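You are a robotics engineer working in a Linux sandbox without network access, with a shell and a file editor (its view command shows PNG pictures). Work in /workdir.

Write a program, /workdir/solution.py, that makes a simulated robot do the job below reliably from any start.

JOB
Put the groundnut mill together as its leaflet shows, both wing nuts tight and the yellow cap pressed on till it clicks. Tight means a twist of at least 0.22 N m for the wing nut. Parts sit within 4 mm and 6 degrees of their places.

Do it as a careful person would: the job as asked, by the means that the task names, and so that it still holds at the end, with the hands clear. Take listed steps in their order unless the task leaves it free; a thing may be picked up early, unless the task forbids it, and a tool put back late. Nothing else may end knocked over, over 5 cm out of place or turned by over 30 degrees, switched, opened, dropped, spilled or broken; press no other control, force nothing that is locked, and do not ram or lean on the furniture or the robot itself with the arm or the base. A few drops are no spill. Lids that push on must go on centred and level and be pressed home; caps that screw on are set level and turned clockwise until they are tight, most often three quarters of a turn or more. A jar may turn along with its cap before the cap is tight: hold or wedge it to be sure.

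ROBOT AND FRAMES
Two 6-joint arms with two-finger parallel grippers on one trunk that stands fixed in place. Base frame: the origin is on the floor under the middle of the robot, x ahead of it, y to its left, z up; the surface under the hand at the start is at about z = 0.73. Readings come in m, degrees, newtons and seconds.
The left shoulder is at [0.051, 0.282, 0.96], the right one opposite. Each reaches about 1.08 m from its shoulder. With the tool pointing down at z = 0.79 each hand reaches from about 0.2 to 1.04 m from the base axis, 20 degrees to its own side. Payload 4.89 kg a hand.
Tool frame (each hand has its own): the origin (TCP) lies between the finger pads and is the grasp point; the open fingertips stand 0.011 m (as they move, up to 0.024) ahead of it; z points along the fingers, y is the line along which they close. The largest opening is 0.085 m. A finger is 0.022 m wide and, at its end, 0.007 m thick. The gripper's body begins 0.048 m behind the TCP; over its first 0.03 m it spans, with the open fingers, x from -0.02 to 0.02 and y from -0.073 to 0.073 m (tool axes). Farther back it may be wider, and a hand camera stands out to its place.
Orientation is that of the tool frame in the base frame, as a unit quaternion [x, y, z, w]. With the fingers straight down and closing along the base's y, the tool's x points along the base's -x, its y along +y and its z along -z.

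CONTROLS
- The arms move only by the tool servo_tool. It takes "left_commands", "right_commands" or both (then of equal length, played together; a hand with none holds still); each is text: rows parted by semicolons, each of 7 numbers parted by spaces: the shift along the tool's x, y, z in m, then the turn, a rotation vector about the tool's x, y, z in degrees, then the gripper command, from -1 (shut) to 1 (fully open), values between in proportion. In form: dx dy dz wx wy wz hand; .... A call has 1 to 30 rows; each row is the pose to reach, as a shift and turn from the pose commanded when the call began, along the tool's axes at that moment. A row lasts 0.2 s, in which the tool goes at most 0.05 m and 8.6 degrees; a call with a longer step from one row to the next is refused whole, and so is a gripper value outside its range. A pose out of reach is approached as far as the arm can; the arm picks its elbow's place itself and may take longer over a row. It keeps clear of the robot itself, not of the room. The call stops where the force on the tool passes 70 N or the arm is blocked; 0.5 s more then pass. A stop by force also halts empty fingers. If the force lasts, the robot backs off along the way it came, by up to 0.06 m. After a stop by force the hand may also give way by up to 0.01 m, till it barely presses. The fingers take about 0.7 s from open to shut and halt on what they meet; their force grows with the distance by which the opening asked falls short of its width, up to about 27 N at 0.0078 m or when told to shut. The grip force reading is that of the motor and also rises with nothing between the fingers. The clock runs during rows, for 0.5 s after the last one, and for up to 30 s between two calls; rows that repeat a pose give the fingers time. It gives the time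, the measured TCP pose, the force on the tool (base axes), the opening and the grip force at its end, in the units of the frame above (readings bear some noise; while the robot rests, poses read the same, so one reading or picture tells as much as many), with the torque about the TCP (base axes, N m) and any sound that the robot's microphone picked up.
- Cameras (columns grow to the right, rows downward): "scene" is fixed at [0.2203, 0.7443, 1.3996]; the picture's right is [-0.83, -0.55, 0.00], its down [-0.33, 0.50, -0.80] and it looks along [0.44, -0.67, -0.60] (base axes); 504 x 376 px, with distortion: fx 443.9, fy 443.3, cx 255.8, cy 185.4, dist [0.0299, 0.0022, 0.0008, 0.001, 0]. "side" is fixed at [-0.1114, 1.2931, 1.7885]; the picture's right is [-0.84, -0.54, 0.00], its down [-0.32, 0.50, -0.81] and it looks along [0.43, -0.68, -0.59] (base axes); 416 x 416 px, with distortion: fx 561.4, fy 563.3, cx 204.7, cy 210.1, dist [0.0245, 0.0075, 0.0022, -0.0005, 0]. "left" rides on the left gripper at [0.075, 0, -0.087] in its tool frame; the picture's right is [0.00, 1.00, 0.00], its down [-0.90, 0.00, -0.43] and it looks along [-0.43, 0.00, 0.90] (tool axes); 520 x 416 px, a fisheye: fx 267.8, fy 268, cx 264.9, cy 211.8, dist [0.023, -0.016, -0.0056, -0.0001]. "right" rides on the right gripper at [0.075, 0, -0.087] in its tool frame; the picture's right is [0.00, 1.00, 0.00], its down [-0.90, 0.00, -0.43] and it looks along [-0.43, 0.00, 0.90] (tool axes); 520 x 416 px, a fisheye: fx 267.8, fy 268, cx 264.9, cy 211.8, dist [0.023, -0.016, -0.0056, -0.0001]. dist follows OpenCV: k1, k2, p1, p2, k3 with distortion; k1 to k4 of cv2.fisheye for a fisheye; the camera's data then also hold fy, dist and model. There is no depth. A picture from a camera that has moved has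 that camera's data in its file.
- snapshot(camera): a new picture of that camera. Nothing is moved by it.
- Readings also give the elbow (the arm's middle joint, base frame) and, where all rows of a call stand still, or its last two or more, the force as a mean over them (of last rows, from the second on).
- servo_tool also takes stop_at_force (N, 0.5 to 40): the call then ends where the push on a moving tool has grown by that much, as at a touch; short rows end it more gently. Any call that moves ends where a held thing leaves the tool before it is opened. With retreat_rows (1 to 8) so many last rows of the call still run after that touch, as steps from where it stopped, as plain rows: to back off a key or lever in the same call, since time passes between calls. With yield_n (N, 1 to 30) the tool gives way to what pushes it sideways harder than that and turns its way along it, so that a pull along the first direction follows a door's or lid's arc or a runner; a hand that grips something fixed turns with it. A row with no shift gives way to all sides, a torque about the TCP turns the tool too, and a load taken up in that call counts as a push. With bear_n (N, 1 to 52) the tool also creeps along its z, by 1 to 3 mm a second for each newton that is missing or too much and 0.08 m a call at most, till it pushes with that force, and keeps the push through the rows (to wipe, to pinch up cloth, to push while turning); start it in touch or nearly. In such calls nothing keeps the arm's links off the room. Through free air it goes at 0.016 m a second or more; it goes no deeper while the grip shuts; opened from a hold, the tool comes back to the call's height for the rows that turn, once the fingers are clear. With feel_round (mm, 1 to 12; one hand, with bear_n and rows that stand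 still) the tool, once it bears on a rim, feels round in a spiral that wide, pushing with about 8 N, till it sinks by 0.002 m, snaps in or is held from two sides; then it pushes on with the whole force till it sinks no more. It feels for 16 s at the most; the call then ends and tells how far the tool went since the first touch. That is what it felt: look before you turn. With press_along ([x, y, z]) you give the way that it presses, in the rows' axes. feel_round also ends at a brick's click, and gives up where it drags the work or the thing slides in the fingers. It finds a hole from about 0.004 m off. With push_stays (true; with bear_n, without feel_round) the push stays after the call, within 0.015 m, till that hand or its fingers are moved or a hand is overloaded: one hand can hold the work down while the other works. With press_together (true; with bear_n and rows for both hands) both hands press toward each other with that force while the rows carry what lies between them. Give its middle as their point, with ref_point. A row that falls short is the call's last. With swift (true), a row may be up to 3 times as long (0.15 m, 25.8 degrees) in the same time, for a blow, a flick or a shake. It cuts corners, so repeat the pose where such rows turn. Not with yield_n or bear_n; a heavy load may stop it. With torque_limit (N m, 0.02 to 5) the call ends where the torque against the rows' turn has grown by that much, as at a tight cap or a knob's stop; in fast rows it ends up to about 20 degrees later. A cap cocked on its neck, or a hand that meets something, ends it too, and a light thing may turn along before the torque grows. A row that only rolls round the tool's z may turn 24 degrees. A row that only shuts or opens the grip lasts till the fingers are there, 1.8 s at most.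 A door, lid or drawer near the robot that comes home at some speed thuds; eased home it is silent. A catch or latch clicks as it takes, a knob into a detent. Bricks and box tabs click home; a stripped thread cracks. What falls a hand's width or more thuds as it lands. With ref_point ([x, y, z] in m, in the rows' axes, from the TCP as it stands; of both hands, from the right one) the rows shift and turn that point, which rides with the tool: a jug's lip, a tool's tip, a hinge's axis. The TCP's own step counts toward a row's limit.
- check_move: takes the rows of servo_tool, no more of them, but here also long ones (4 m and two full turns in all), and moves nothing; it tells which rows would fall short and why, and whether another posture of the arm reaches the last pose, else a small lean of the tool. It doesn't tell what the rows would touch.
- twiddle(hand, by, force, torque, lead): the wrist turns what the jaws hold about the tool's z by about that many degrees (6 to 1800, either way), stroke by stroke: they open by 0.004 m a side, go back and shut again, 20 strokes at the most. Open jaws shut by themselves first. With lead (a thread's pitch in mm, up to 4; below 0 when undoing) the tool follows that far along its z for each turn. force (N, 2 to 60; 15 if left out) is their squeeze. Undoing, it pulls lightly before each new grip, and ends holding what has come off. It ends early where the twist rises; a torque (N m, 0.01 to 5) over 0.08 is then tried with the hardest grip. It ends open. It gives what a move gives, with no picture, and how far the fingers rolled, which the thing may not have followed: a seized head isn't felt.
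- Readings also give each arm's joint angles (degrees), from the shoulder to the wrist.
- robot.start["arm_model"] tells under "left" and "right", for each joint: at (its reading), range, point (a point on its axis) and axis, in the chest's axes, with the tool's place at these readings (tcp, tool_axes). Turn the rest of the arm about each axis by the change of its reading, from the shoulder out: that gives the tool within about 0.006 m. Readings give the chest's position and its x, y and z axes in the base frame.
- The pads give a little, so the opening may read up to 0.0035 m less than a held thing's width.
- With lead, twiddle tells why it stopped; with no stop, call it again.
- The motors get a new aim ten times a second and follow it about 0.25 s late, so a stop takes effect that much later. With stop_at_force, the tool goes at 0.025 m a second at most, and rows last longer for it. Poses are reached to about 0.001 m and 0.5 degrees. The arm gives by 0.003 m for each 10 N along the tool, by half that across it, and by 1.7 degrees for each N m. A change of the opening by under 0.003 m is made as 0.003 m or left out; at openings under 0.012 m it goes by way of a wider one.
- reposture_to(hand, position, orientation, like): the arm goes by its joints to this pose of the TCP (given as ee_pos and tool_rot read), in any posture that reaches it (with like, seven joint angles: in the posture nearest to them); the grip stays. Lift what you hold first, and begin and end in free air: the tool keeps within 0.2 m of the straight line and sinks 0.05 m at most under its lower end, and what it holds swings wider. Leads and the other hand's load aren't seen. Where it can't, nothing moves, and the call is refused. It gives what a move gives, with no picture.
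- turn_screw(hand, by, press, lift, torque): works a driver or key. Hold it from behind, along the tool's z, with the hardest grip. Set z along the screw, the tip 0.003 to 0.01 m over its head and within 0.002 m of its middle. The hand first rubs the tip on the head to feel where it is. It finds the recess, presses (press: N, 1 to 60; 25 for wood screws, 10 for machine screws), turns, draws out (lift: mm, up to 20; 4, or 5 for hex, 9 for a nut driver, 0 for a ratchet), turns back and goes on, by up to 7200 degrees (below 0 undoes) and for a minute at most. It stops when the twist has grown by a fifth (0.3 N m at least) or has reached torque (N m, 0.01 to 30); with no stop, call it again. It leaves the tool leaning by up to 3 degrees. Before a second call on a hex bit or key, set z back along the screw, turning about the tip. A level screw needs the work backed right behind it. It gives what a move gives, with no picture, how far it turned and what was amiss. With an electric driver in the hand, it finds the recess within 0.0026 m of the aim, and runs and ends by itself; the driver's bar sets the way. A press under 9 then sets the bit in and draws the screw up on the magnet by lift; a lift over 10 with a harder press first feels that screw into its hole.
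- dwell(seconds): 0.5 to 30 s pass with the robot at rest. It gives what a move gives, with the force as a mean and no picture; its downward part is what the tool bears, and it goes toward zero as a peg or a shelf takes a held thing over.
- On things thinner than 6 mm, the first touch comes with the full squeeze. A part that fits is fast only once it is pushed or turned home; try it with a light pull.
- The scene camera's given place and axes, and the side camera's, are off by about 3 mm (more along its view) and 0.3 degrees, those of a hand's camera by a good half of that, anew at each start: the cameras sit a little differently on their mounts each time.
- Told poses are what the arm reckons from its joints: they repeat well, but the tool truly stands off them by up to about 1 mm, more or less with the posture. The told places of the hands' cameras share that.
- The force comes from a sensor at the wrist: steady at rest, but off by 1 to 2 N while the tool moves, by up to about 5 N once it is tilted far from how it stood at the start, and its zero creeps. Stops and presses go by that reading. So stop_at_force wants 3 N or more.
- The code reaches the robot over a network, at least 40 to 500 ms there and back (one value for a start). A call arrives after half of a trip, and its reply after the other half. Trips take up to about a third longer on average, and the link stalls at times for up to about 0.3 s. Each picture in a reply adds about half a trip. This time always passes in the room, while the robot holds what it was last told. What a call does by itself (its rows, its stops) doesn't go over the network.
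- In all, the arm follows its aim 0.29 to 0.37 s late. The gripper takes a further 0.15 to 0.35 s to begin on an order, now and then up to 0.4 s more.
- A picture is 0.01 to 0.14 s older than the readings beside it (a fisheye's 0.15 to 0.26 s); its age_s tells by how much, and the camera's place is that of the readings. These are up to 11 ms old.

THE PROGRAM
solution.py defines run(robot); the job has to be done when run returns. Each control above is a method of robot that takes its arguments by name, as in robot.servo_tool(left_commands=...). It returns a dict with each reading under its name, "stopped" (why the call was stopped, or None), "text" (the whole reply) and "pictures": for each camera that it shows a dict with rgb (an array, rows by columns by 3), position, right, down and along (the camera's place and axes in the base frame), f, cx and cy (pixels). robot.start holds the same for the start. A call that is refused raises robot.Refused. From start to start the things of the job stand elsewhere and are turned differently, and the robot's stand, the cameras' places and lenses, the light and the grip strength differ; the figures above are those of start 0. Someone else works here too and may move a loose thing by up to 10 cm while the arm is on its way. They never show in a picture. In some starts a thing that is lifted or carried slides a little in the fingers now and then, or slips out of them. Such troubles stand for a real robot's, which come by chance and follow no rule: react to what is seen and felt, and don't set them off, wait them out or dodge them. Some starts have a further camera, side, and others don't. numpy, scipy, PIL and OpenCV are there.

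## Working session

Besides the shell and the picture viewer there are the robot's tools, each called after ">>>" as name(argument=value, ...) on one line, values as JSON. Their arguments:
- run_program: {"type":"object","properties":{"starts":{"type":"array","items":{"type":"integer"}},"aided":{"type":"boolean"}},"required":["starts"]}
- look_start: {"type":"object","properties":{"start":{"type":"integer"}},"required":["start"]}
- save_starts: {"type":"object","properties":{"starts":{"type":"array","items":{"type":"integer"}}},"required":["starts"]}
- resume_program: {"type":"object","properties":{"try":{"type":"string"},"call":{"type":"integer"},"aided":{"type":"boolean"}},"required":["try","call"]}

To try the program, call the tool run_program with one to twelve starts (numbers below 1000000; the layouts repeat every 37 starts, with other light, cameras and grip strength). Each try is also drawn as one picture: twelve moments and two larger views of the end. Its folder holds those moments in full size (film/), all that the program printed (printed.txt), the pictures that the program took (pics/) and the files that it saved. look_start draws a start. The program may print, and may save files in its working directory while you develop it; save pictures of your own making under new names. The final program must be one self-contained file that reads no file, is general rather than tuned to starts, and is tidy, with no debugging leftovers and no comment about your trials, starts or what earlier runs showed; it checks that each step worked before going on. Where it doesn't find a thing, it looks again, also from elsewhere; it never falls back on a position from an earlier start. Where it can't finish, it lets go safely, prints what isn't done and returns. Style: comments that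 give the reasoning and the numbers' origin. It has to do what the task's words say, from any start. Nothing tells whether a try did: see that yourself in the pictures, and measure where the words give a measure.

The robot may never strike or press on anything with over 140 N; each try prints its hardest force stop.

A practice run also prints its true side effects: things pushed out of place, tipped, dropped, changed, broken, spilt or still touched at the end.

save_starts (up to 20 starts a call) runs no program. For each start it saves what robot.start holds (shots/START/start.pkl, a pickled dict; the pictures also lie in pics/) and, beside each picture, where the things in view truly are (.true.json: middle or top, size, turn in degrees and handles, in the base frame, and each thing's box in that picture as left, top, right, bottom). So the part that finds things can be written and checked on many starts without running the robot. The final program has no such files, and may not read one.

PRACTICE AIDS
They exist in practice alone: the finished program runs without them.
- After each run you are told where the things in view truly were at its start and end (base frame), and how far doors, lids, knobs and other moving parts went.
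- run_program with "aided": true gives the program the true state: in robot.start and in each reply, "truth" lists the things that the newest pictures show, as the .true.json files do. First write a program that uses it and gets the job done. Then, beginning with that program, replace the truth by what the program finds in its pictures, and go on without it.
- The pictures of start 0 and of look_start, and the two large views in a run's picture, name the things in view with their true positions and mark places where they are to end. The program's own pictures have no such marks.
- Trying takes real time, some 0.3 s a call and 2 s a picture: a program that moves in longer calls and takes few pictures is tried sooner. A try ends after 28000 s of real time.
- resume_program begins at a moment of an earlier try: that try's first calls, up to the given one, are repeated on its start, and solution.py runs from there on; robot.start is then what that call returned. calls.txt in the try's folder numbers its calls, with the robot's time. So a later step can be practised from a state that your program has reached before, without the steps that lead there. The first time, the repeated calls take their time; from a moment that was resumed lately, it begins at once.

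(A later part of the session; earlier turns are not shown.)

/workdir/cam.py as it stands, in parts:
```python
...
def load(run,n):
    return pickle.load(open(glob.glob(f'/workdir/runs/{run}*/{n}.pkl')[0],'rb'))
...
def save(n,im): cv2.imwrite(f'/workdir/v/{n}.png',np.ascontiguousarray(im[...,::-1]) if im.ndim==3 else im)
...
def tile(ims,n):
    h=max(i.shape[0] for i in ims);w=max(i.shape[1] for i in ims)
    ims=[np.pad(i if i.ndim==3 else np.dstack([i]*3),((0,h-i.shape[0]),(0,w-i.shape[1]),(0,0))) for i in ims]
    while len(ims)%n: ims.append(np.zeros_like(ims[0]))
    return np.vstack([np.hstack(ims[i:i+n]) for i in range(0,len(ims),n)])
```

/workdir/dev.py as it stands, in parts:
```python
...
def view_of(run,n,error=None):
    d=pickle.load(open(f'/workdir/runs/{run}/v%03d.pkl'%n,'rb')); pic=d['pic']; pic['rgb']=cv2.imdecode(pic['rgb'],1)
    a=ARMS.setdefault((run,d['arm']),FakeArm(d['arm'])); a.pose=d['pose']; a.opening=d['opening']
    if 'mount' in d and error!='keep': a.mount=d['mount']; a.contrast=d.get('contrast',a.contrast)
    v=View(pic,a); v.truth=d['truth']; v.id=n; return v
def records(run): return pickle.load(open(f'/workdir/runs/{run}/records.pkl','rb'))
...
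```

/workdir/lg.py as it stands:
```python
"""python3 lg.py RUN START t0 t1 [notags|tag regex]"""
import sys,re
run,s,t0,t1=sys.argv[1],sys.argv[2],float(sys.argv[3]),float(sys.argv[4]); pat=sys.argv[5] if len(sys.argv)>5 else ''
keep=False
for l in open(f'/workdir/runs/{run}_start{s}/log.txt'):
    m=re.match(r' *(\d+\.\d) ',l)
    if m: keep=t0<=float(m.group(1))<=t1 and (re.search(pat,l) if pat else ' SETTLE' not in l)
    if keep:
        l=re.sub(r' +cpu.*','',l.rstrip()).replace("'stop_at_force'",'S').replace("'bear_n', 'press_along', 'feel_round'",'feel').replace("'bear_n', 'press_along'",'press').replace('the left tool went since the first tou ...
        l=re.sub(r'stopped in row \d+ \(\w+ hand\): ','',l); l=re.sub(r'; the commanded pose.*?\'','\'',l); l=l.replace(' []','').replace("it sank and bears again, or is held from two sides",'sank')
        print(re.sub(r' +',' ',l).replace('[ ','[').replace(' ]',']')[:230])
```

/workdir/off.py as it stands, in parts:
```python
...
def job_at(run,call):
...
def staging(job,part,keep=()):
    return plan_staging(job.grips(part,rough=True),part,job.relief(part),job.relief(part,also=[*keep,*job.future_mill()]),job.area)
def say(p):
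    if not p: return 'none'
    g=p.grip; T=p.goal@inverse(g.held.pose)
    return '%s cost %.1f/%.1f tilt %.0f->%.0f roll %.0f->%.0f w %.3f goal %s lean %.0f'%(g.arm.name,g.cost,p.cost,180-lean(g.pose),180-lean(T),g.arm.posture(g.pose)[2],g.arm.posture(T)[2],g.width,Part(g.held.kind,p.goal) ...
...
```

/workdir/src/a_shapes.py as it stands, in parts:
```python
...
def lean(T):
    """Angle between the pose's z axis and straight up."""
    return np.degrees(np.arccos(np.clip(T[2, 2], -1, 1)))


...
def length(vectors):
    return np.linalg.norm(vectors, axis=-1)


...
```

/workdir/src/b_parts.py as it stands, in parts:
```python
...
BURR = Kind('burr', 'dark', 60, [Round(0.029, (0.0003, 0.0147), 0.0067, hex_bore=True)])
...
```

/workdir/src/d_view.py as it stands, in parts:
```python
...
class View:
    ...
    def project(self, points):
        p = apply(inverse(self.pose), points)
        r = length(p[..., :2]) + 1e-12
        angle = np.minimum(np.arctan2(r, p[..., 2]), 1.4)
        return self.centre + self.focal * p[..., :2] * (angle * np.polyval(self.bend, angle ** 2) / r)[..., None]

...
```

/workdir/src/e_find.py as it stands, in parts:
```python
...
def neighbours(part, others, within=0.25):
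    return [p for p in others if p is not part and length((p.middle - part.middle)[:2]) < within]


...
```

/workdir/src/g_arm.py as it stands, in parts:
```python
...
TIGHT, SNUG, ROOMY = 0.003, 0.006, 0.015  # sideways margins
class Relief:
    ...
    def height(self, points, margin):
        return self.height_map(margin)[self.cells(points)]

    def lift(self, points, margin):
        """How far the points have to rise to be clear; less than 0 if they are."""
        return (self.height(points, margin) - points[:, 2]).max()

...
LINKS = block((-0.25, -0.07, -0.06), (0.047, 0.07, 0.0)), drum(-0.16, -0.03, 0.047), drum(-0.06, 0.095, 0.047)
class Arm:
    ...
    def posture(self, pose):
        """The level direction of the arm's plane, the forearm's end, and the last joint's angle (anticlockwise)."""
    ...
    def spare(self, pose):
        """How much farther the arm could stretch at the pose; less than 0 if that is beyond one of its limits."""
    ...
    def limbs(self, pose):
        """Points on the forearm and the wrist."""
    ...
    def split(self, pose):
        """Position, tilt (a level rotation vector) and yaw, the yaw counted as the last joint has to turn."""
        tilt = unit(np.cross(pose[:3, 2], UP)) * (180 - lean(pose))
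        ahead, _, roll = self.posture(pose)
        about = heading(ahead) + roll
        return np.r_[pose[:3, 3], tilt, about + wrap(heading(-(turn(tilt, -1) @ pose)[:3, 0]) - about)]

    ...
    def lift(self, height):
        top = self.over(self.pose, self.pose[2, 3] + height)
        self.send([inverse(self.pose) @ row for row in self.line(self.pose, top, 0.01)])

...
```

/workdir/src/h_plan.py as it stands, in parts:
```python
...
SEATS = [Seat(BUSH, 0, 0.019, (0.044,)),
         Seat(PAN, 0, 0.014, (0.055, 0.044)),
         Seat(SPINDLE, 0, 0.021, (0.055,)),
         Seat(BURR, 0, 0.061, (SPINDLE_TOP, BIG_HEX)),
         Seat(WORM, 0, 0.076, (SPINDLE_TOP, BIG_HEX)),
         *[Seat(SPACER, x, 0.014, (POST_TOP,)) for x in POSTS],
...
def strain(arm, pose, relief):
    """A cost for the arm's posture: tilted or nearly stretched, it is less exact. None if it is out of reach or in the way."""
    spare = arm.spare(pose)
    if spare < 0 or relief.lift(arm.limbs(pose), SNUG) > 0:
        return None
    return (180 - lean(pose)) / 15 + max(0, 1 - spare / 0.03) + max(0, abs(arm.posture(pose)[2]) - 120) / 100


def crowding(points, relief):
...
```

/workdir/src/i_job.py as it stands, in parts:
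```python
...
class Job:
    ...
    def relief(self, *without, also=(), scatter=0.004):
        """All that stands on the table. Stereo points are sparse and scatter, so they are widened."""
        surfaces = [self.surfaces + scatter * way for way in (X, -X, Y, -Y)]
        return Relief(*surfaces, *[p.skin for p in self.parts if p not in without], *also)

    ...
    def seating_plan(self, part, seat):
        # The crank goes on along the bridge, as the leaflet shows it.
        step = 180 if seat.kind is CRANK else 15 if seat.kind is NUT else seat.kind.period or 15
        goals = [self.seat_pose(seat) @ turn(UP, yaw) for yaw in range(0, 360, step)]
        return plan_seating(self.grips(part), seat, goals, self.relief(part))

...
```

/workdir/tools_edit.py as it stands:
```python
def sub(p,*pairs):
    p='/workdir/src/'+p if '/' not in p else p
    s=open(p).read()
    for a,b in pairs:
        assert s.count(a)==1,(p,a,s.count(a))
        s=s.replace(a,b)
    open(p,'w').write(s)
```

```bash
cd /workdir; for d in runs/066* runs/068*; do echo $d $(grep -h "TIGHT" $d/log.txt | grep -o "zero [-0-9.]*") $(grep -h PRESSED $d/log.txt | grep -o "clicked.*top [0-9.]*"); done; cat runs/0[56]*/log.txt | grep -o "RETRY.* the .* slipped" | sed 's/.*why the //' | sort | uniq -c | sort -rn; ls -d runs/0[56]*/ | wc -l; grep -l "leant on" runs/06[68]*/log.txt; grep -h -B4 "RETRY.*bush slipped" runs/06[68]*/log.txt | cut -c1-200 | grep -v "^--" | head -24
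```

```text
runs/066_start500 zero -0.4097 zero -0.3904 clicked True top 0.2328
runs/066_start501 zero -0.3498 zero -0.4094 clicked True top 0.233
runs/066_start502
runs/066_start503 zero -0.3706 zero -0.3593 clicked True top 0.2323
runs/066_start504 zero -0.3589 zero -0.3604 clicked True top 0.2319
runs/066_start505 zero -0.3794 zero -0.3605 clicked True top 0.2312
runs/066_start506 zero -0.3504 zero -0.3599 clicked True top 0.2326
runs/066_start507 zero -0.4698 zero -0.4313 clicked True top 0.2315
runs/068_start508 zero -0.4193 zero -0.3907 clicked True top 0.2315
runs/068_start509 zero -0.3701 zero -0.3505 clicked True top 0.2313
runs/068_start510 zero -0.3601 zero -0.3698 clicked True top 0.2317
runs/068_start511 zero -0.4416 zero -0.4316 clicked True top 0.2315
runs/068_start512 zero -0.39 zero -0.3591 clicked True top 0.2314
runs/068_start513 zero -0.4008 zero -0.3496 clicked True top 0.2304
runs/068_start514 zero -0.3863 zero -0.4193 clicked True top 0.2313
runs/068_start515 zero -0.3934 zero -0.3805 clicked True top 0.2328
      8 bush slipped
      7 crank slipped
      5 wing nut slipped
      5 bridge slipped
      4 pan slipped
      3 spacer slipped
      3 burr slipped
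      1 spindle slipped
      1 plate slipped
      1 hopper slipped
      1 cap slipped
89
runs/066_start506/log.txt
 139.6    . 66 l 4 [0.8765 0.0517 0.7799] roll 60.8 tilt 0.3 w 0.0329 F [0.1, -0.6, 0.8] tw 0.00 [] 
 141.2    . 67 l 4 [0.8763 0.052  0.7918] roll 60.8 tilt 0.3 w 0.0329 F [-0.1, 0.1, -1.3] tw -0.00 [] 
 143.3    . 68 l 12 [0.8024 0.1021 0.8486] roll 63.1 tilt 0.5 w 0.0000 F [0.1, 0.0, 0.0] tw -0.01 [] ['stopped in row 7 (left hand): the held thing left the tool; the commanded pose is now the measure
 145.4    . 69 l 4 [0.8025 0.102  0.8489] roll 63.1 tilt 0.5 w 0.0476 F [0.0, -0.6, 0.0] tw 0.00 [] 
 145.4 RETRY  why the bush slipped out of the fingers  cpu 31
 279.3    . 138 l 9 [0.8318 0.0826 0.7811] roll -0.7 tilt 0.3 w 0.0432 F [-0.1, -0.1, 0.6] tw -0.01 ['stop_at_force'] 
 281.4    . 139 l 4 [0.8318 0.0827 0.7812] roll -0.7 tilt 0.3 w 0.0329 F [-0.3, 0.2, 1.2] tw -0.00 [] 
 282.7    . 140 l 4 [0.8314 0.0824 0.8056] roll -0.7 tilt 0.3 w 0.0000 F [-0.4, -0.2, 0.1] tw -0.00 [] ['stopped in row 4 (left hand): the held thing left the tool; the commanded pose is now the measu
 284.8    . 141 l 4 [0.8314 0.0824 0.8055] roll -0.7 tilt 0.3 w 0.0467 F [-0.4, -0.4, 0.0] tw -0.00 [] 
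 284.8 RETRY  why the bush slipped out of the fingers  cpu 49
 133.3    . 64 r 9 [0.565  0.2653 0.7802] roll -44.9 tilt 0.0 w 0.0432 F [-0.4, 0.0, 0.3] tw -0.02 ['stop_at_force'] 
 135.3    . 65 r 4 [0.565  0.2653 0.7804] roll -44.9 tilt 0.0 w 0.0328 F [-0.4, -0.1, 0.6] tw -0.02 [] 
 136.8    . 66 r 4 [0.5657 0.2654 0.7924] roll -44.9 tilt 0.0 w 0.0000 F [-0.7, -0.5, -0.3] tw 0.01 [] ['stopped in row 4 (right hand): the held thing left the tool; the commanded pose is now the meas
 138.9    . 67 r 4 [0.5657 0.2654 0.7924] roll -44.9 tilt 0.0 w 0.0473 F [-0.7, -0.7, -0.3] tw 0.01 [] 
 138.9 RETRY  why the bush slipped out of the fingers  cpu 32
 153.5    . 68 l 4 [0.8359 0.2184 0.8047] roll -114.9 tilt 0.3 w 0.0321 F [0.5, 0.4, -1.3] tw -0.00 [] 
 156.3    . 69 l 10 [0.7329 0.2301 0.8487] roll -115.1 tilt 0.3 w 0.0321 F [0.1, 0.5, -0.8] tw -0.02 [] 
 157.7    . 70 l 3 [0.7325 0.2311 0.8331] roll -114.5 tilt 0.3 w 0.0000 F [-0.1, 0.5, 0.0] tw -0.01 [] ['stopped in row 3 (left hand): the held thing left the tool; the commanded pose is now the measu
 160.2    . 71 l 4 [0.7325 0.2311 0.8331] roll -114.6 tilt 0.2 w 0.0459 F [-0.1, 0.8, 0.3] tw -0.00 [] 
 160.2 RETRY  why the bush slipped out of the fingers  cpu 30
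```

View /workdir/runs/068_start511/film.png

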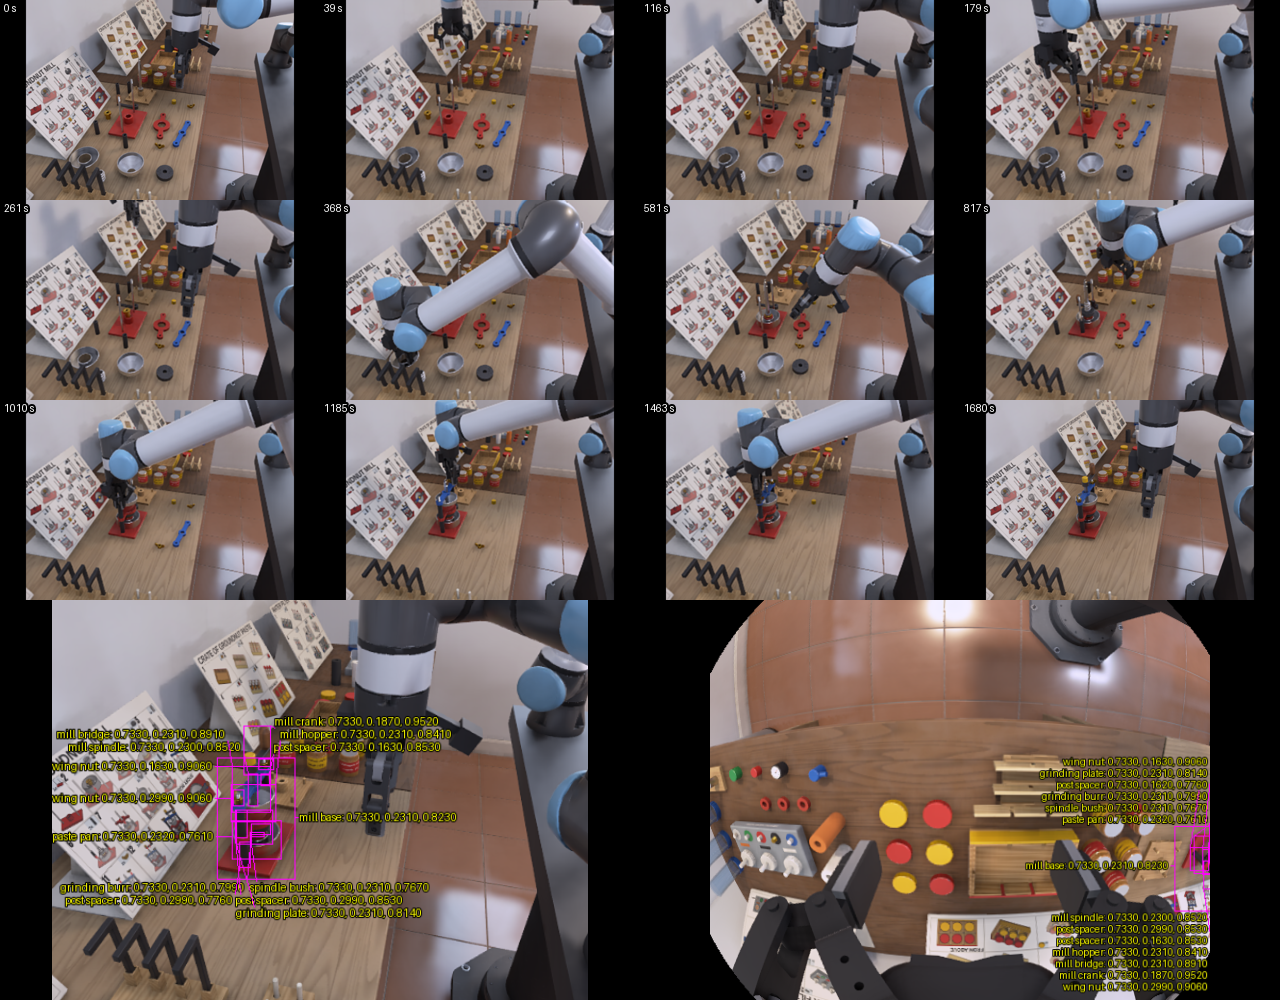

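```bash
cd /workdir; grep -B7 -A5 "leant on" runs/066_start506/log.txt | cut -c1-330; python3 lg.py 068 511 155 330 'RETRY|TOPPLED|REFIT|PLAN|SEATED|LOAD|LOWERED|  bush' | cut -c1-170 | head
```

```text
 309.1    . 138 l 21 [0.8886 0.2152 0.9965] roll -43.4 tilt 30.2 w 0.0705 F [-1.0, 0.3, -1.1] tw 0.04 [] 
 312.0    . 139 l 11 [0.8872 0.2156 0.7897] roll -43.6 tilt 30.0 w 0.0705 F [-0.8, 0.6, -0.5] tw 0.03 [] 
 312.0 REFIT burr [0.8909 0.2128 0.7372] sup 0.58 moved [-0.4  0.5  0. ] rot [ 0.   0.  19.6]  [43] cpu 39
 312.0 PLAN burr [0.8909 0.2128 0.7372] left cost 4.5/8.2 tilt 30->30 roll -55->-25 rise 0.060 goal [0.8163 0.0637 0.791 ]  cpu 40
 314.6    . 141 l 6 [0.8889 0.2161 0.7899] roll -55.0 tilt 29.6 w 0.0705 F [-1.4, 0.5, -1.1] tw 0.03 [] 
 314.6 REFIT burr [0.8906 0.2127 0.7372] sup 0.57 moved [-0.3 -0.1  0. ] rot [0.  0.  0.2]  [44] cpu 40
 316.9    . 143 l 6 [0.8885 0.2156 0.7901] roll -55.0 tilt 30.1 w 0.0705 F [-0.9, 0.8, -0.4] tw 0.02 [] 
 319.6    . 144 l 10 [0.8888 0.2155 0.7556] roll -55.0 tilt 30.2 w 0.0705 F [-1.6, 1.6, -0.6] tw 0.02 ['stop_at_force'] ['the left forearm leant on something, up to 9 N']
 321.5    . 145 l 4 [0.8884 0.2159 0.7548] roll -55.0 tilt 30.3 w 0.0577 F [-0.8, 0.8, 2.1] tw 0.00 [] ['the left forearm leant on something, up to 9 N']
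 323.4    . 146 l 5 [0.8883 0.2155 0.7839] roll -55.0 tilt 30.2 w 0.0577 F [-0.6, 0.8, -3.9] tw 0.03 [] 
 329.7    . 147 l 28 [0.8138 0.0662 0.9885] roll -25.6 tilt 30.1 w 0.0577 F [-1.1, 0.5, -4.3] tw 0.04 [] 
 330.9    . 148 l 3 [0.8133 0.0666 0.9856] roll -25.6 tilt 30.1 w 0.0577 F [-1.6, 0.7, -3.0] tw 0.03 [] 
 330.9 LOAD burr [0.8157 0.0645 0.9693] sup 0.61 moved [-0.  -0.1 -1.5] rot [ 0.  -0.7  0.1]  why 0.62 [45] cpu 40
 330.9 TARGET base [0.8152 0.0646 0.8232] sup 0.47 moved [-1.   0.4  0. ] rot [ 0.   0.  -0.2]  [45] cpu 40
 160.2 RETRY why the bush slipped out of the fingers
 245.2 RETRY why the bush is not to be seen
 277.4 SEATED bush [0.7339 0.2307 0.7681] sup 0.21 moved [0.6 -0.5 1.4] rot [0. 0. 0.] colour 0.6721 through 0.1907 [52, 53]
 277.4 SEATED bush [0.7368 0.2309 0.7858] sup 0.60 moved [3.5 -0.3 19.1] rot [-0.8 7.6 0.] colour 0.8448 through 0.1669 [52, 53]
 286.6 TOPPLED bush [0.7392 0.2312 0.7846] sup 0.47 moved [2.4 0.3 -1.2] rot [-5.3 -6.6 -90.1] [54, 55]
 286.6 PLAN bush [0.7392 0.2312 0.7846] left cost 0.4/0.4 tilt 0->0 roll -40->-40 rise 0.000 goal [0.7333 0.2312 0.749]
 298.2 REFIT bush [0.7401 0.2304 0.7846] sup 0.43 moved [0.9 -0.7 0.] rot [0. 0. 0.] [56]
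 312.0 LOAD bush [0.7344 0.231 0.7996] sup 0.33 moved [-0.4 0.4 0.2] rot [0. 0.1 -0.] why 0.35 [57]
 316.2 LOWERED foot 0.0423 through 0.022
 328.5 LOWERED foot 0.0336 through 0.022
```

```bash
cd /workdir; grep STEP runs/066_start506/log.txt | head -6; cat > t_c.py <<'E'
from off import *
run='066_start506'
S=pickle.load(open(f'/workdir/runs/{run}/states.pkl','rb')); call=max(k for k in S if k<138)
job=job_at(run,call); A=job.arms[0]; v=view_of(run,44)
pose=v.hand.pose.copy(); pose[:3,3]=(0.8884,0.2159,0.7548)
rel=job.relief(); L=A.limbs(pose)
for m in (TIGHT,SNUG,ROOMY,0.03):
    d=rel.height(L,m)-L[:,2]; k=d.argmax(); print(m,d[k].round(4),L[k],k,[len(l) for l in LINKS])
print(A.posture(pose)); print([(p.kind.name,p.middle) for p in job.loose if length((p.middle-L[k])[:2])<0.15])
sv=[r for r in records(run) if r['tag']=='survey'][0]; V=[view_of(run,n) for n in sv['views']][::2]
ims=[]
for w in V[1:4]:
    im=w.rgb.astype(np.uint8).copy(); low=L[L[:,2]<L[:,2].min()+0.05]
    for u in w.project(low)[::3]: cv2.circle(im,tuple(int(x) for x in u),1,(0,255,0),-1)
    ims.append(np.ascontiguousarray(im[::-1,::-1]))
print(L[:,2].min(), [l.min(0) for l in np.split(L,np.cumsum([len(l) for l in LINKS])[:2])]); save('a',tile(ims,3))
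E
python3 t_c.py
```

```text
   0.0 STEP 0 survey 0 bush
  80.6 STEP 54 advance 0 bush
 174.4 STEP 82 advance 1 pan
 218.8 STEP 102 advance 2 spindle
 281.6 STEP 129 advance 3 burr
 354.8 STEP 159 advance 4 worm
0.003 -0.0213 [0.7563 0.494  0.9074] 729 [938, 482, 546]
0.006 -0.0132 [0.7572 0.4707 0.9074] 613 [938, 482, 546]
0.015 -0.0039 [0.75   0.4587 0.8981] 554 [938, 482, 546]
0.03 0.0146 [0.7348 0.4581 0.8796] 552 [938, 482, 546]
(array([0.9992, 0.0391, 0.    ]), array([0.7218, 0.4459, 0.9373]), np.float64(-55.025608087437924))
[]
0.859501446400878 [array([0.4881, 0.3669, 0.8611]), array([0.6563, 0.2628, 0.8754]), array([0.7617, 0.2338, 0.8595])]
```

View /workdir/v/a.png

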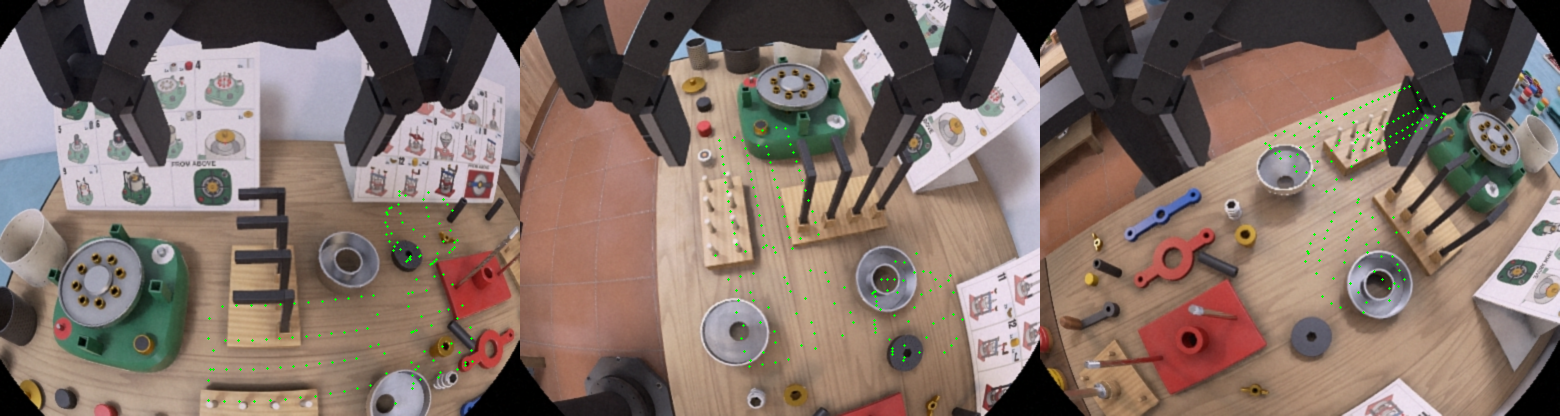

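```bash
cd /workdir; cp -r src src_068; cat > e1.py <<'E'
from tools_edit import sub
sub('h_plan.py',
 ("""    spare = arm.spare(pose)
    if spare < 0 or relief.lift(arm.limbs(pose), SNUG) > 0:
        return None
    return (180 - lean(pose)) / 15 + max(0, 1 - spare / 0.03) + max(0, abs(arm.posture(pose)[2]) - 120) / 100
""","""    spare = arm.spare(pose)
    if spare < 0 or relief.lift(limbs := arm.limbs(pose), SNUG) > 0:
        return None
    close = relief.lift(limbs, ROOMY) > -0.012  # stereo can miss about that much of a thin thing's top
    return (180 - lean(pose)) / 15 + max(0, 1 - spare / 0.03) + max(0, abs(arm.posture(pose)[2]) - 120) / 100 + 3 * close
"""))
E
python3 e1.py; cat > t_c.py <<'E'
from off import *
job=job_at('066_start506',129); p=[p for p in job.loose if p.kind is BURR][0]
print(say(job.seating_plan(p,SEATS[3]))); print(say(staging(job,p)))
job=job_at('066_start506',54); print([(p.kind.name,p.middle) for p in job.hemmed_in]); print([(p.kind.name,p.middle) for p in filter(job.will_be_hemmed_in, neighbours(job.mill[0], job.loose))])
E
python3 t_c.py
```

```text
left cost 8.2/11.8 tilt 30->30 roll 119->101 w 0.058 goal [0.8156 0.0645 0.7985] lean 0
left cost 0.7/1.5 tilt 0->0 roll -56->-58 w 0.058 goal [0.765  0.245  0.7372] lean 0
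[]
[]
```

```bash
cd /workdir && ls && diff -r src src_068; wc -l src/*
```

```text
build.py
bundle.py
cam.py
col.pkl
dev.py
e1.py
exp1.py
exp2.py
exp3.py
exp4.py
exp5.py
exp6.py
exp7.py
fp0.pkl
fp1.pkl
lg.py
lib0.py
lib1.py
m0.pkl
m1.pkl
o0.txt
o1.txt
o1_old.txt
off.py
p_451.py
p_bar.py
p_crank.py
p_drop.py
pics
plan_view.py
rot.pkl
runs
shots
show.py
solution.py
src
src_025
src_028
src_033
src_037
src_043
src_050
src_052
src_057
src_060
src_061
src_063
src_064
src_068
start0
summ.py
t_14.py
t_423.py
t_443.py
t_451.py
t_451b.py
t_a.py
t_arm.py
t_b.py
t_bar.py
t_bar2.py
t_c.py
t_cal.py
t_cap.py
t_cap2.py
t_close.py
t_col.py
t_cs.py
t_ct.py
t_d.py
t_dark.py
t_det.py
t_det2.py
t_dk.py
t_f.py
t_feat.py
t_feat2.py
t_fp.py
t_fp2.py
t_fr.py
t_g.py
t_h.py
t_h2.py
t_hop.py
t_hp.py
t_hp2.py
t_k.py
t_k2.py
t_k3.py
t_k4.py
t_k5.py
t_k6.py
t_k7.py
t_k8.py
t_k9.py
t_keep.py
t_l.py
t_lay.py
t_m.py
t_mask.py
t_mem.py
t_mill.py
t_mill2.py
t_mill3.py
t_p.py
t_p2.py
t_p3.py
t_p4.py
t_p5.py
t_reach.py
t_reg.py
t_s.py
t_slip.py
t_sp.py
t_sp2.py
t_st.py
t_t.py
t_w.py
tools_edit.py
tools_truth.py
v
diff -r src/h_plan.py src_068/h_plan.py
141c141
<     if spare < 0 or relief.lift(limbs := arm.limbs(pose), SNUG) > 0:
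---
>     if spare < 0 or relief.lift(arm.limbs(pose), SNUG) > 0:
143,144c143
<     close = relief.lift(limbs, ROOMY) > -0.012  # stereo can miss about that much of a thin thing's top
<     return (180 - lean(pose)) / 15 + max(0, 1 - spare / 0.03) + max(0, abs(arm.posture(pose)[2]) - 120) / 100 + 3 * close
---
>     return (180 - lean(pose)) / 15 + max(0, 1 - spare / 0.03) + max(0, abs(arm.posture(pose)[2]) - 120) / 100
   230 src/a_shapes.py
    52 src/b_parts.py
    79 src/c_gripper.py
   256 src/d_view.py
   275 src/e_find.py
    38 src/f_stereo.py
   352 src/g_arm.py
   310 src/h_plan.py
   760 src/i_job.py
   149 src/y_debug.py
  2501 total
```

```bash
cd /workdir && cat src/h_plan.py
```

```text
# ---------------------------------------------------------------------------------- grips and seats

EVERY_WAY = range(0, 360, 15)
PITCHES, FINE_PITCHES = (0, 15, -15, 30, -30, 45, -45), range(-45, 46, 3)

# How a standing part is taken. height: of the pads' lowest corner over the part's foot. yaws: at 0 the fingers
# close along the part's y. gap: room beside each open finger. aside: the grip's distance from the upright axis at x.
Hold = collections.namedtuple('Hold', 'height width yaws gap aside pitches x', defaults=(EVERY_WAY, 0.006, 0.0, None, 0.0))
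HOLDS = {
    PAN: Hold(0.015, 0.047, gap=0.0055),  # too wide for the hand: by its inner tube
    BUSH: Hold(0.027, 0.031),
    SPINDLE: Hold(0.153, 0.013, range(30, 360, 60), gap=0.007),  # on two flats
    BURR: Hold(0.0025, 0.0575),
    WORM: Hold(0.024, 0.024),
    SPACER: Hold(0.046, 0.018),
    PLATE: Hold(0.002, 0.071, (0, 15, -15, 30, -30, 180, 165, -165, 150, -150)),
    HOPPER: Hold(0.047, 0.004, gap=0.007, aside=0.043, pitches=(30, -30, 38, -38, 45, -45)),  # too wide: by its rim
    BRIDGE: Hold(0.002, 0.032, (0, 180)),
    NUT: Hold(0.0035, 0.0164, (0, 180), gap=0.007),  # its wings stand out at both sides of the pads
    CRANK: Hold(0.009, 0.0256, (90, -90)),  # closing across its arm, the pads would let it swing down
    CAP: Hold(0.003, 0.0223),
}
# Good for moving a part, but not for putting it in its seat: the nut by its wing tips, the crank by its knob, a bar by an eye.
ROUGH_HOLDS = {NUT: [Hold(height, 0.039, (90, -90)) for height in (0.008, 0.0135)],  # the higher one clears the base
               CRANK: [Hold(0.028, 0.021, (60, 90, 120, -60, -90, -120), x=0.0855)],
               **dict.fromkeys((PLATE, BRIDGE), [Hold(0.002, 0.0256, (0, 30, -30, 180, 150, -150), x=x) for x in POSTS])}

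# Where a part that has toppled is taken: points on it, the width there, and whether the fingers have to close along its x.
TOPPLED = {
    BUSH: ([(0, 0, 0.030)], 0.031, False),
    SPINDLE: ([(0, 0, 0.082), (0, 0, 0.092), (0, 0, 0.104)], 0.014, False),  # round its centre of mass, or it swings down
    WORM: ([(0, 0, 0.022)], 0.024, False),
    SPACER: ([(0, 0, 0.034), (0, 0, 0.048)], 0.018, False),
    HOPPER: ([(0, 0, 0.004)], 0.033, False),
    NUT: ([(0, 0, 0.012)], 0.039, True),
    CRANK: ([(0.0855, 0, 0.035)], 0.021, True),
    CAP: ([(0, 0, 0.009)], 0.0223, False),
}

# The leaflet's order. x: along the base. z: of the part's foot over the table.
# entries: the heights of its foot at which it has to find a post, a hole or a hexagon on the way down.
Seat = collections.namedtuple('Seat', 'kind x z entries')
POST_TOP, SPINDLE_TOP, SMALL_HEX, BIG_HEX = 0.187, 0.2225, 0.212, 0.194
THREAD = 0.0075  # how far over the bridge a wing nut comes to rest on its thread
SEATS = [Seat(BUSH, 0, 0.019, (0.044,)),
         Seat(PAN, 0, 0.014, (0.055, 0.044)),
         Seat(SPINDLE, 0, 0.021, (0.055,)),
         Seat(BURR, 0, 0.061, (SPINDLE_TOP, BIG_HEX)),
         Seat(WORM, 0, 0.076, (SPINDLE_TOP, BIG_HEX)),
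         *[Seat(SPACER, x, 0.014, (POST_TOP,)) for x in POSTS],
         Seat(PLATE, 0, 0.078, (SPINDLE_TOP, POST_TOP)),
         Seat(HOPPER, 0, 0.081, (SPINDLE_TOP, 0.116, 0.090)),
         *[Seat(SPACER, x, 0.090, (POST_TOP,)) for x in POSTS],
         Seat(BRIDGE, 0, 0.155, (SPINDLE_TOP, BIG_HEX, POST_TOP)),
         *[Seat(NUT, x, 0.167 + THREAD, (POST_TOP,)) for x in POSTS],
         Seat(CRANK, 0, 0.194, (SPINDLE_TOP, SMALL_HEX)),
         Seat(CAP, 0, 0.216, (SPINDLE_TOP,))]
BARS, ON_HEXAGON = (PLATE, BRIDGE), (BURR, WORM, CRANK)

# Costs rank the choices; 1 is as bad as a hand that leans by 15 degrees.
# pose: of the TCP. held: the part, with its pose in the tool frame. hover: how far over the pose the hand takes its last look.
Grip = collections.namedtuple('Grip', 'cost arm pose held width opening hover')
# goal: the pose of the part, which the fingers let go of when it is still rise above that.
Plan = collections.namedtuple('Plan', 'cost grip goal rise')


def grip_pose(point, yaw, pitch, width, aside=0.0):
    """The TCP with the pads' lowest corner at the point's height, and most of the pads over the point."""
    sine, cosine = np.sin(np.radians(abs(pitch))), np.cos(np.radians(pitch))
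    front = shift(np.sign(pitch) * PAD * (cosine - 1 + abs(pitch) / 45), aside, PAD * sine)
    return shift(*point) @ turn(UP, yaw) @ front @ turn(Y, -pitch) @ DOWN @ shift(z=-fingertip(width))


def swung(point, degrees, axis=UP):
    """The turn about an axis through a point, as when fingers that close askew turn a part straight."""
    return shift(*point) @ turn(unit(axis), degrees) @ inverse(shift(*point))


def is_upright(part):
    return part.pose[2, 2] > 0.97


def is_upside_down(part):
    return part.pose[2, 2] < -0.97


def grip_poses(part, rough=True, pitches=PITCHES):
    """Yields the TCP's pose, the part's pose once it is gripped, the width and the gap of each way to take a part."""
    kind = part.kind
    if is_upright(part) or kind is HOPPER and not is_standing(part):
        for hold in [HOLDS[kind], *ROUGH_HOLDS.get(kind, []) * rough]:
            for yaw, pitch, aside in itertools.product(hold.yaws, hold.pitches or pitches, {hold.aside, -hold.aside}):
                tool = part.pose @ grip_pose((hold.x, 0, hold.height), yaw, pitch, hold.width, aside)
                yield tool, part.pose, hold.width, hold.gap
        # Fingers that close askew on a wing nut turn it straight.
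        for askew, yaw, pitch in itertools.product((20, -20, 40, -40) * (rough and kind is NUT), (0, 180), pitches):
            pose, hold = part.pose @ turn(UP, askew), HOLDS[NUT]
            yield pose @ grip_pose((0, 0, hold.height), yaw, pitch, hold.width), pose, hold.width, hold.gap + abs(askew) / 10000
        # A far pan is reached best at its near wall; the leaning pads then tip it up.
        for yaw, tilt, way in itertools.product(EVERY_WAY if rough and kind is PAN else (), (15, 20, 25), (1, -1)):
            pose = part.pose @ turn(UP, yaw) @ swung((0, 0.048 * way, 0.027), tilt * way, -X)
            yield pose @ grip_pose((0, 0, 0.022), 0, 0, 0.0034, 0.048 * way), pose, 0.0034, 0.008
    elif kind in TOPPLED and (rough or kind not in (NUT, CRANK, CAP)):
        points, width, along_x = TOPPLED[kind]
        floor = max(TABLE, part.skin[:, 2].min())
        rolls = kind in (BUSH, WORM, SPACER, CAP) and not is_standing(part)
        # A spacer goes on either end up; the spindle is taken to face the fingers with two flats.
        poses = {SPACER: [part.pose, end_for_end(part)], SPINDLE: [part.pose @ turn(UP, heading(part.pose[2]) + 30)]}
        for pose in poses.get(kind, [part.pose]):
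            first = heading(pose[:3, 0]) + 90 if along_x else heading(pose[:3, 2])
            yaws = EVERY_WAY if is_standing(part) and not along_x else (first, first + 180)
            for (x, y, z), yaw, pitch in itertools.product(apply(pose, points), yaws, (*pitches, 38, -38, 55, -55)):
                point = x, y, max(z - 0.010, floor + 0.002)
                tool = grip_pose(point, yaw, pitch, width)
                # With the camera under the hand, the righted spindle would hide its own foot from it.
                if rough or kind is not SPINDLE or tool[2, 0] > 0:
                    yield tool, pose, width, 0.007
                for swing in (swung(point, 30), swung(point, -30)) * (rough and rolls):
                    yield swing @ tool, swing @ pose, width, 0.016
        # The fingers can also close along its axis: on the ends of what rolls, or on the crank's flat arm.
        point, width = (apply(part.pose, (0.045, 0, 0.003)), 0.0063) if kind is CRANK else (part.middle, kind.height)
        for yaw, pitch in itertools.product((90, -90) * (rough and (rolls or kind is CRANK)), pitches):
            yield grip_pose(point - 0.006 * UP, heading(part.pose[:3, 2]) + yaw, pitch, width), part.pose, width, 0.007


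def end_grip_poses(part):
    """Like grip_poses, for a spacer or worm that has rolled in between other things: many tries near its two ends."""
    if part.kind in (SPACER, WORM) and not is_standing(part):
        width, tries = TOPPLED[part.kind][1], np.random.default_rng(0).uniform(-1, 1, (400, 4)) * (0.003, 0.003, 30, 25)
        for pose, yaw, (along, aside, askew, pitch) in itertools.product((part.pose, end_for_end(part)), (0, 180), tries):
            point = *apply(pose, (part.kind.height - 0.004 + along) * UP)[:2], TABLE + 0.004
            move = shift(*aside * np.cross(pose[:3, 2], UP)) @ swung(point, askew)
            yield move @ grip_pose(point, heading(pose[:3, 2]) + yaw, pitch, width), move @ pose, width, 0.007


def strain(arm, pose, relief):
    """A cost for the arm's posture: tilted or nearly stretched, it is less exact. None if it is out of reach or in the way."""
    spare = arm.spare(pose)
    if spare < 0 or relief.lift(limbs := arm.limbs(pose), SNUG) > 0:
        return None
    close = relief.lift(limbs, ROOMY) > -0.012  # stereo can miss about that much of a thin thing's top
    return (180 - lean(pose)) / 15 + max(0, 1 - spare / 0.03) + max(0, abs(arm.posture(pose)[2]) - 120) / 100 + 3 * close


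def crowding(points, relief):
    """A cost for how near things are to the points; None if they touch."""
    costs = {ROOMY: 0.0, SNUG: 0.8, TIGHT: 2.5}
    return next((cost for margin, cost in costs.items() if relief.lift(points, margin) < -0.0005), None)


def find_grips(arms, part, relief, poses):
    """Those of the ways to take a part that an arm can come down to among the things in the relief."""
    own, grips = Relief(part.skin), []
    for pose, part_pose, width, gap in poses:
        opening = min(round(width + 2 * gap, 3), OPEN)
        points = apply(pose, hand_points(opening))
        crowded = crowding(points, relief)
        if crowded is None or own.lift(points, TIGHT / 2) > 0:
            continue
        crowded += 20 * (1 - abs(part_pose[:3, 2] @ part.pose[:3, 2]))  # a part that is turned straight may push something
        hover = np.clip(own.lift(points, ROOMY) + 0.02, 0.035, 0.07)
        highest = raised(pose, max(hover, relief.lift(points, ROOMY) + 0.012))
        for arm in arms:
            cost = strain(arm, pose, relief)
            if cost is not None and arm.spare(highest) >= 0:
                grips.append(Grip(cost + crowded, arm, pose, Part(part.kind, inverse(pose) @ part_pose), width, opening, hover))
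    return grips


def burdens(part, other):
    """Whether a part stands or leans on another one."""
    points = part.skin
    under = other.distance(points[:, None] * (1, 1, 0) + np.outer(TABLE + np.arange(0.003, 0.04, 0.006), UP)) < 0.001
    return other is not part and bool((under & (points[:, 2:] > TABLE + np.arange(0.003, 0.04, 0.006))).any()) and \
        part.middle[2] > other.middle[2]


def first_with_a_way(plans, relief, above):
    """The cheapest plan for which there is a way from the grip to above the goal."""
    for plan in sorted(plans, key=lambda p: p.cost)[:25]:
        grip = plan.grip
        goal = raised(plan.goal, above) @ inverse(grip.held.pose)
        if grip.arm.route(grip.pose, goal, relief, carried(grip.width, grip.held), low=True):
            return plan
    return None


def plan_seating(grips, seat, goals, relief):
    """The best of the grips, and of the goals (the seat at each of its turns), for putting a part in its seat.

    Where the hand would meet the spindle or a post it lets go early, once the part is 20 mm past its last entry,
    and the part slides the rest of the way.
    """
    most_rise, above = max(0.0, seat.entries[-1] - 0.02 - seat.z), seat.entries[0] + 0.008 - seat.z
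    judged, plans = {}, []

    def judge(grip, pose):
        points = apply(pose, hand_points(grip.opening))
        rise, roomy = (max(0.0, relief.lift(points, margin) + 0.0008) for margin in (TIGHT, SNUG))
        if rise > most_rise + 0.0015 or grip.arm.spare(raised(pose, above)) < 0:
            return None, 0
        rise += 0.003 * (rise > 0.0015)
        cost = strain(grip.arm, raised(pose, rise), relief)
        unseen = relief.lift(apply(raised(pose, above), SIGHT), SNUG) > 0
        return cost if cost is None else cost + (roomy > rise + 0.002) + 3 * unseen + 10 * rise + 600 * max(0, rise - 0.066), rise

    for grip, goal in itertools.product(grips, goals):
        pose = goal @ inverse(grip.held.pose)
        key = grip.arm.name, grip.opening, *np.round(pose[:3].ravel(), 3)
        if key not in judged:
            judged[key] = judge(grip, pose)
        cost, rise = judged[key]
        if cost is not None:
            rolled = abs(grip.arm.posture(pose)[2] - grip.arm.posture(grip.pose)[2])
            # A bar that is gripped askew cocks both ways when a post's tip swings it, and then does not find the post.
            askew = grip.held.pose[1, 0] ** 2 * (seat.kind in BARS)
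            # From below, the camera sees too little of the hopper's spout to place it.
            from_below = seat.kind is HOPPER and pose[2, 0] < 0
            plans.append(Plan(grip.cost + cost + rolled / 400 + 14 * askew + 2.5 * from_below, grip, goal, rise))
    return first_with_a_way(plans, relief, above)


def can_tip(grip):
    """Whether the hand leans enough to turn a part by a right angle; it can lean by 63 degrees the other way."""
    return lean(grip.pose) < 153


def stances(part, grip):
    """Yields the turns at which a gripped part may be put down, each with the way in which it then lies (0 if it stands).

    A toppled part is turned upright about the line between the pads, or as far as the wrist allows. Or it is laid down
    again, its top toward the robot, so that a hand that leans outward can take it. The spindle cannot stand at all.
    """
    pose = grip.pose @ grip.held.pose
    pose[:3, 3] = 0
    axis = grip.pose[:3, 1] if is_upside_down(part) else unit(np.cross(pose[:3, 2], UP))
    turns = {min(lean(pose), most) for most in (180, 105, 90)} if part.kind is not SPINDLE else ()
    if is_upside_down(part):
        turns = (90, -90, 105, -105) if can_tip(grip) else (0,)
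    yield from ((turn(UP, yaw) @ turn(axis, righted) @ pose, 0) for righted in turns for yaw in range(0, 360, 45))
    if not is_standing(part):
        yield from ((turn(UP, way - heading(pose[:3, 2])) @ pose, way) for way in (125, 150, 210, 235))


def plan_dragging(grips, part, relief, area):
    """The best plan for sliding a bar over the table, away from what lies against it."""
    def overlap(points):
        return (relief.height(points, 0) > points[:, 2] + 0.001).sum()

    def can_follow(grip, step):
        poses = [shift(*share * step) @ grip.pose for share in (0.33, 0.67, 1)]
        hand = hand_points(grip.opening)
        return all(None not in (strain(grip.arm, pose, relief), crowding(apply(pose, hand), relief)) for pose in poses)

    plans, skin, grips = [], part.skin, sorted(grips, key=lambda g: g.cost)
    for way, distance in itertools.product(range(0, 360, 15), (0.03, 0.06)):
        step = distance * turn(UP, way)[:3, 0]
        crowded = crowding(skin + step + 0.001 * UP, relief)
        if crowded is not None and all(overlap(skin + share * step) <= overlap(skin) for share in np.arange(0.1, 1, 0.1)):
            grip = next((grip for grip in grips if can_follow(grip, step)), None)
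            outside = area.find_simplex((part.middle + step)[:2]) < 0
            if grip:
                plans.append(Plan(grip.cost + 2 * crowded + 10 * distance + 3 * outside, grip, shift(*step) @ part.pose, 0.0))
    return min(plans, key=lambda plan: plan.cost, default=None)


def plan_staging(grips, part, relief, reserved, area):
    """The best plan for putting a part on a free spot in the area, well within reach.

    reserved is the relief with all that the spot has to keep clear of.
    """
    kind, spots = part.kind, grid((0.45, -0.3, TABLE), (0.9, 0.55, TABLE), 0.015).reshape(-1, 3)
    spots = spots[length((spots - part.middle)[:, :2]) > 0.03 * is_standing(part)]
    free = reserved.CELL * ndimage.distance_transform_edt(reserved.height_map(TIGHT) < TABLE + 0.001)
    size = kind.high[:2] - kind.low[:2]
    needed, wanted = size.min() / 2, length(size) / 2 + 0.04

    @functools.cache
    def best_spots(arm, way):
        """A lying part needs room along its length, and beyond its top for the leaning hand."""
        along = np.linspace(-kind.height / 2, max(kind.height / 2, 0.06), 9) if way else [0]
        covered = [spots + step * turn(UP, way)[:3, 0] for step in along]
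        room = np.min([free[reserved.cells(points)] for points in covered], axis=0)
        inside = np.flatnonzero(np.all([area.find_simplex(points[:, :2]) >= 0 for points in covered], axis=0))
        far = np.maximum(length((spots - arm.shoulder)[:, :2]) - 0.78, 0)
        costs = 10 * (room < needed) + 60 * np.maximum(wanted - room, 0) + 40 * far + 2 * length(spots - part.middle)
        return [(costs[k], spots[k]) for k in inside[np.argsort(costs[inside])[:40:10]]]

    plans = []
    for grip in sorted(grips, key=lambda g: (is_upside_down(part) and not can_tip(g), g.cost))[:80]:
        arm, body = grip.arm, carried(grip.opening, grip.held)
        for turned, way in stances(part, grip):
            # Fingertips that reach past a small part have to let it fall the last few millimetres.
            rest = rested(kind, turned)
            fall = max(0, TABLE - apply(rest @ inverse(grip.held.pose), body)[:, 2].min())
            for spot_cost, spot in best_spots(arm, way) * int(fall < 0.008):
                goal = shift(*spot[:2]) @ rest
                tool = raised(goal, fall) @ inverse(grip.held.pose)
                cost = strain(arm, tool, relief)
                crowded = None if cost is None else crowding(apply(raised(tool, 0.001), body), reserved)
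                if crowded is not None:
                    rolled = abs(arm.posture(tool)[2] - arm.posture(grip.pose)[2])
                    cost += spot_cost + crowded + 500 * fall + lean(goal) / 8 + rolled / 400
                    plans.append(Plan(grip.cost + cost, grip, goal, 0.0))
        # A toppled part is best stood upright at once, which takes one of the dearer, leaning grips.
        if len(plans) > (150 if is_upright(part) else 1000):
            break
    return first_with_a_way(plans, relief, 0.02)
```

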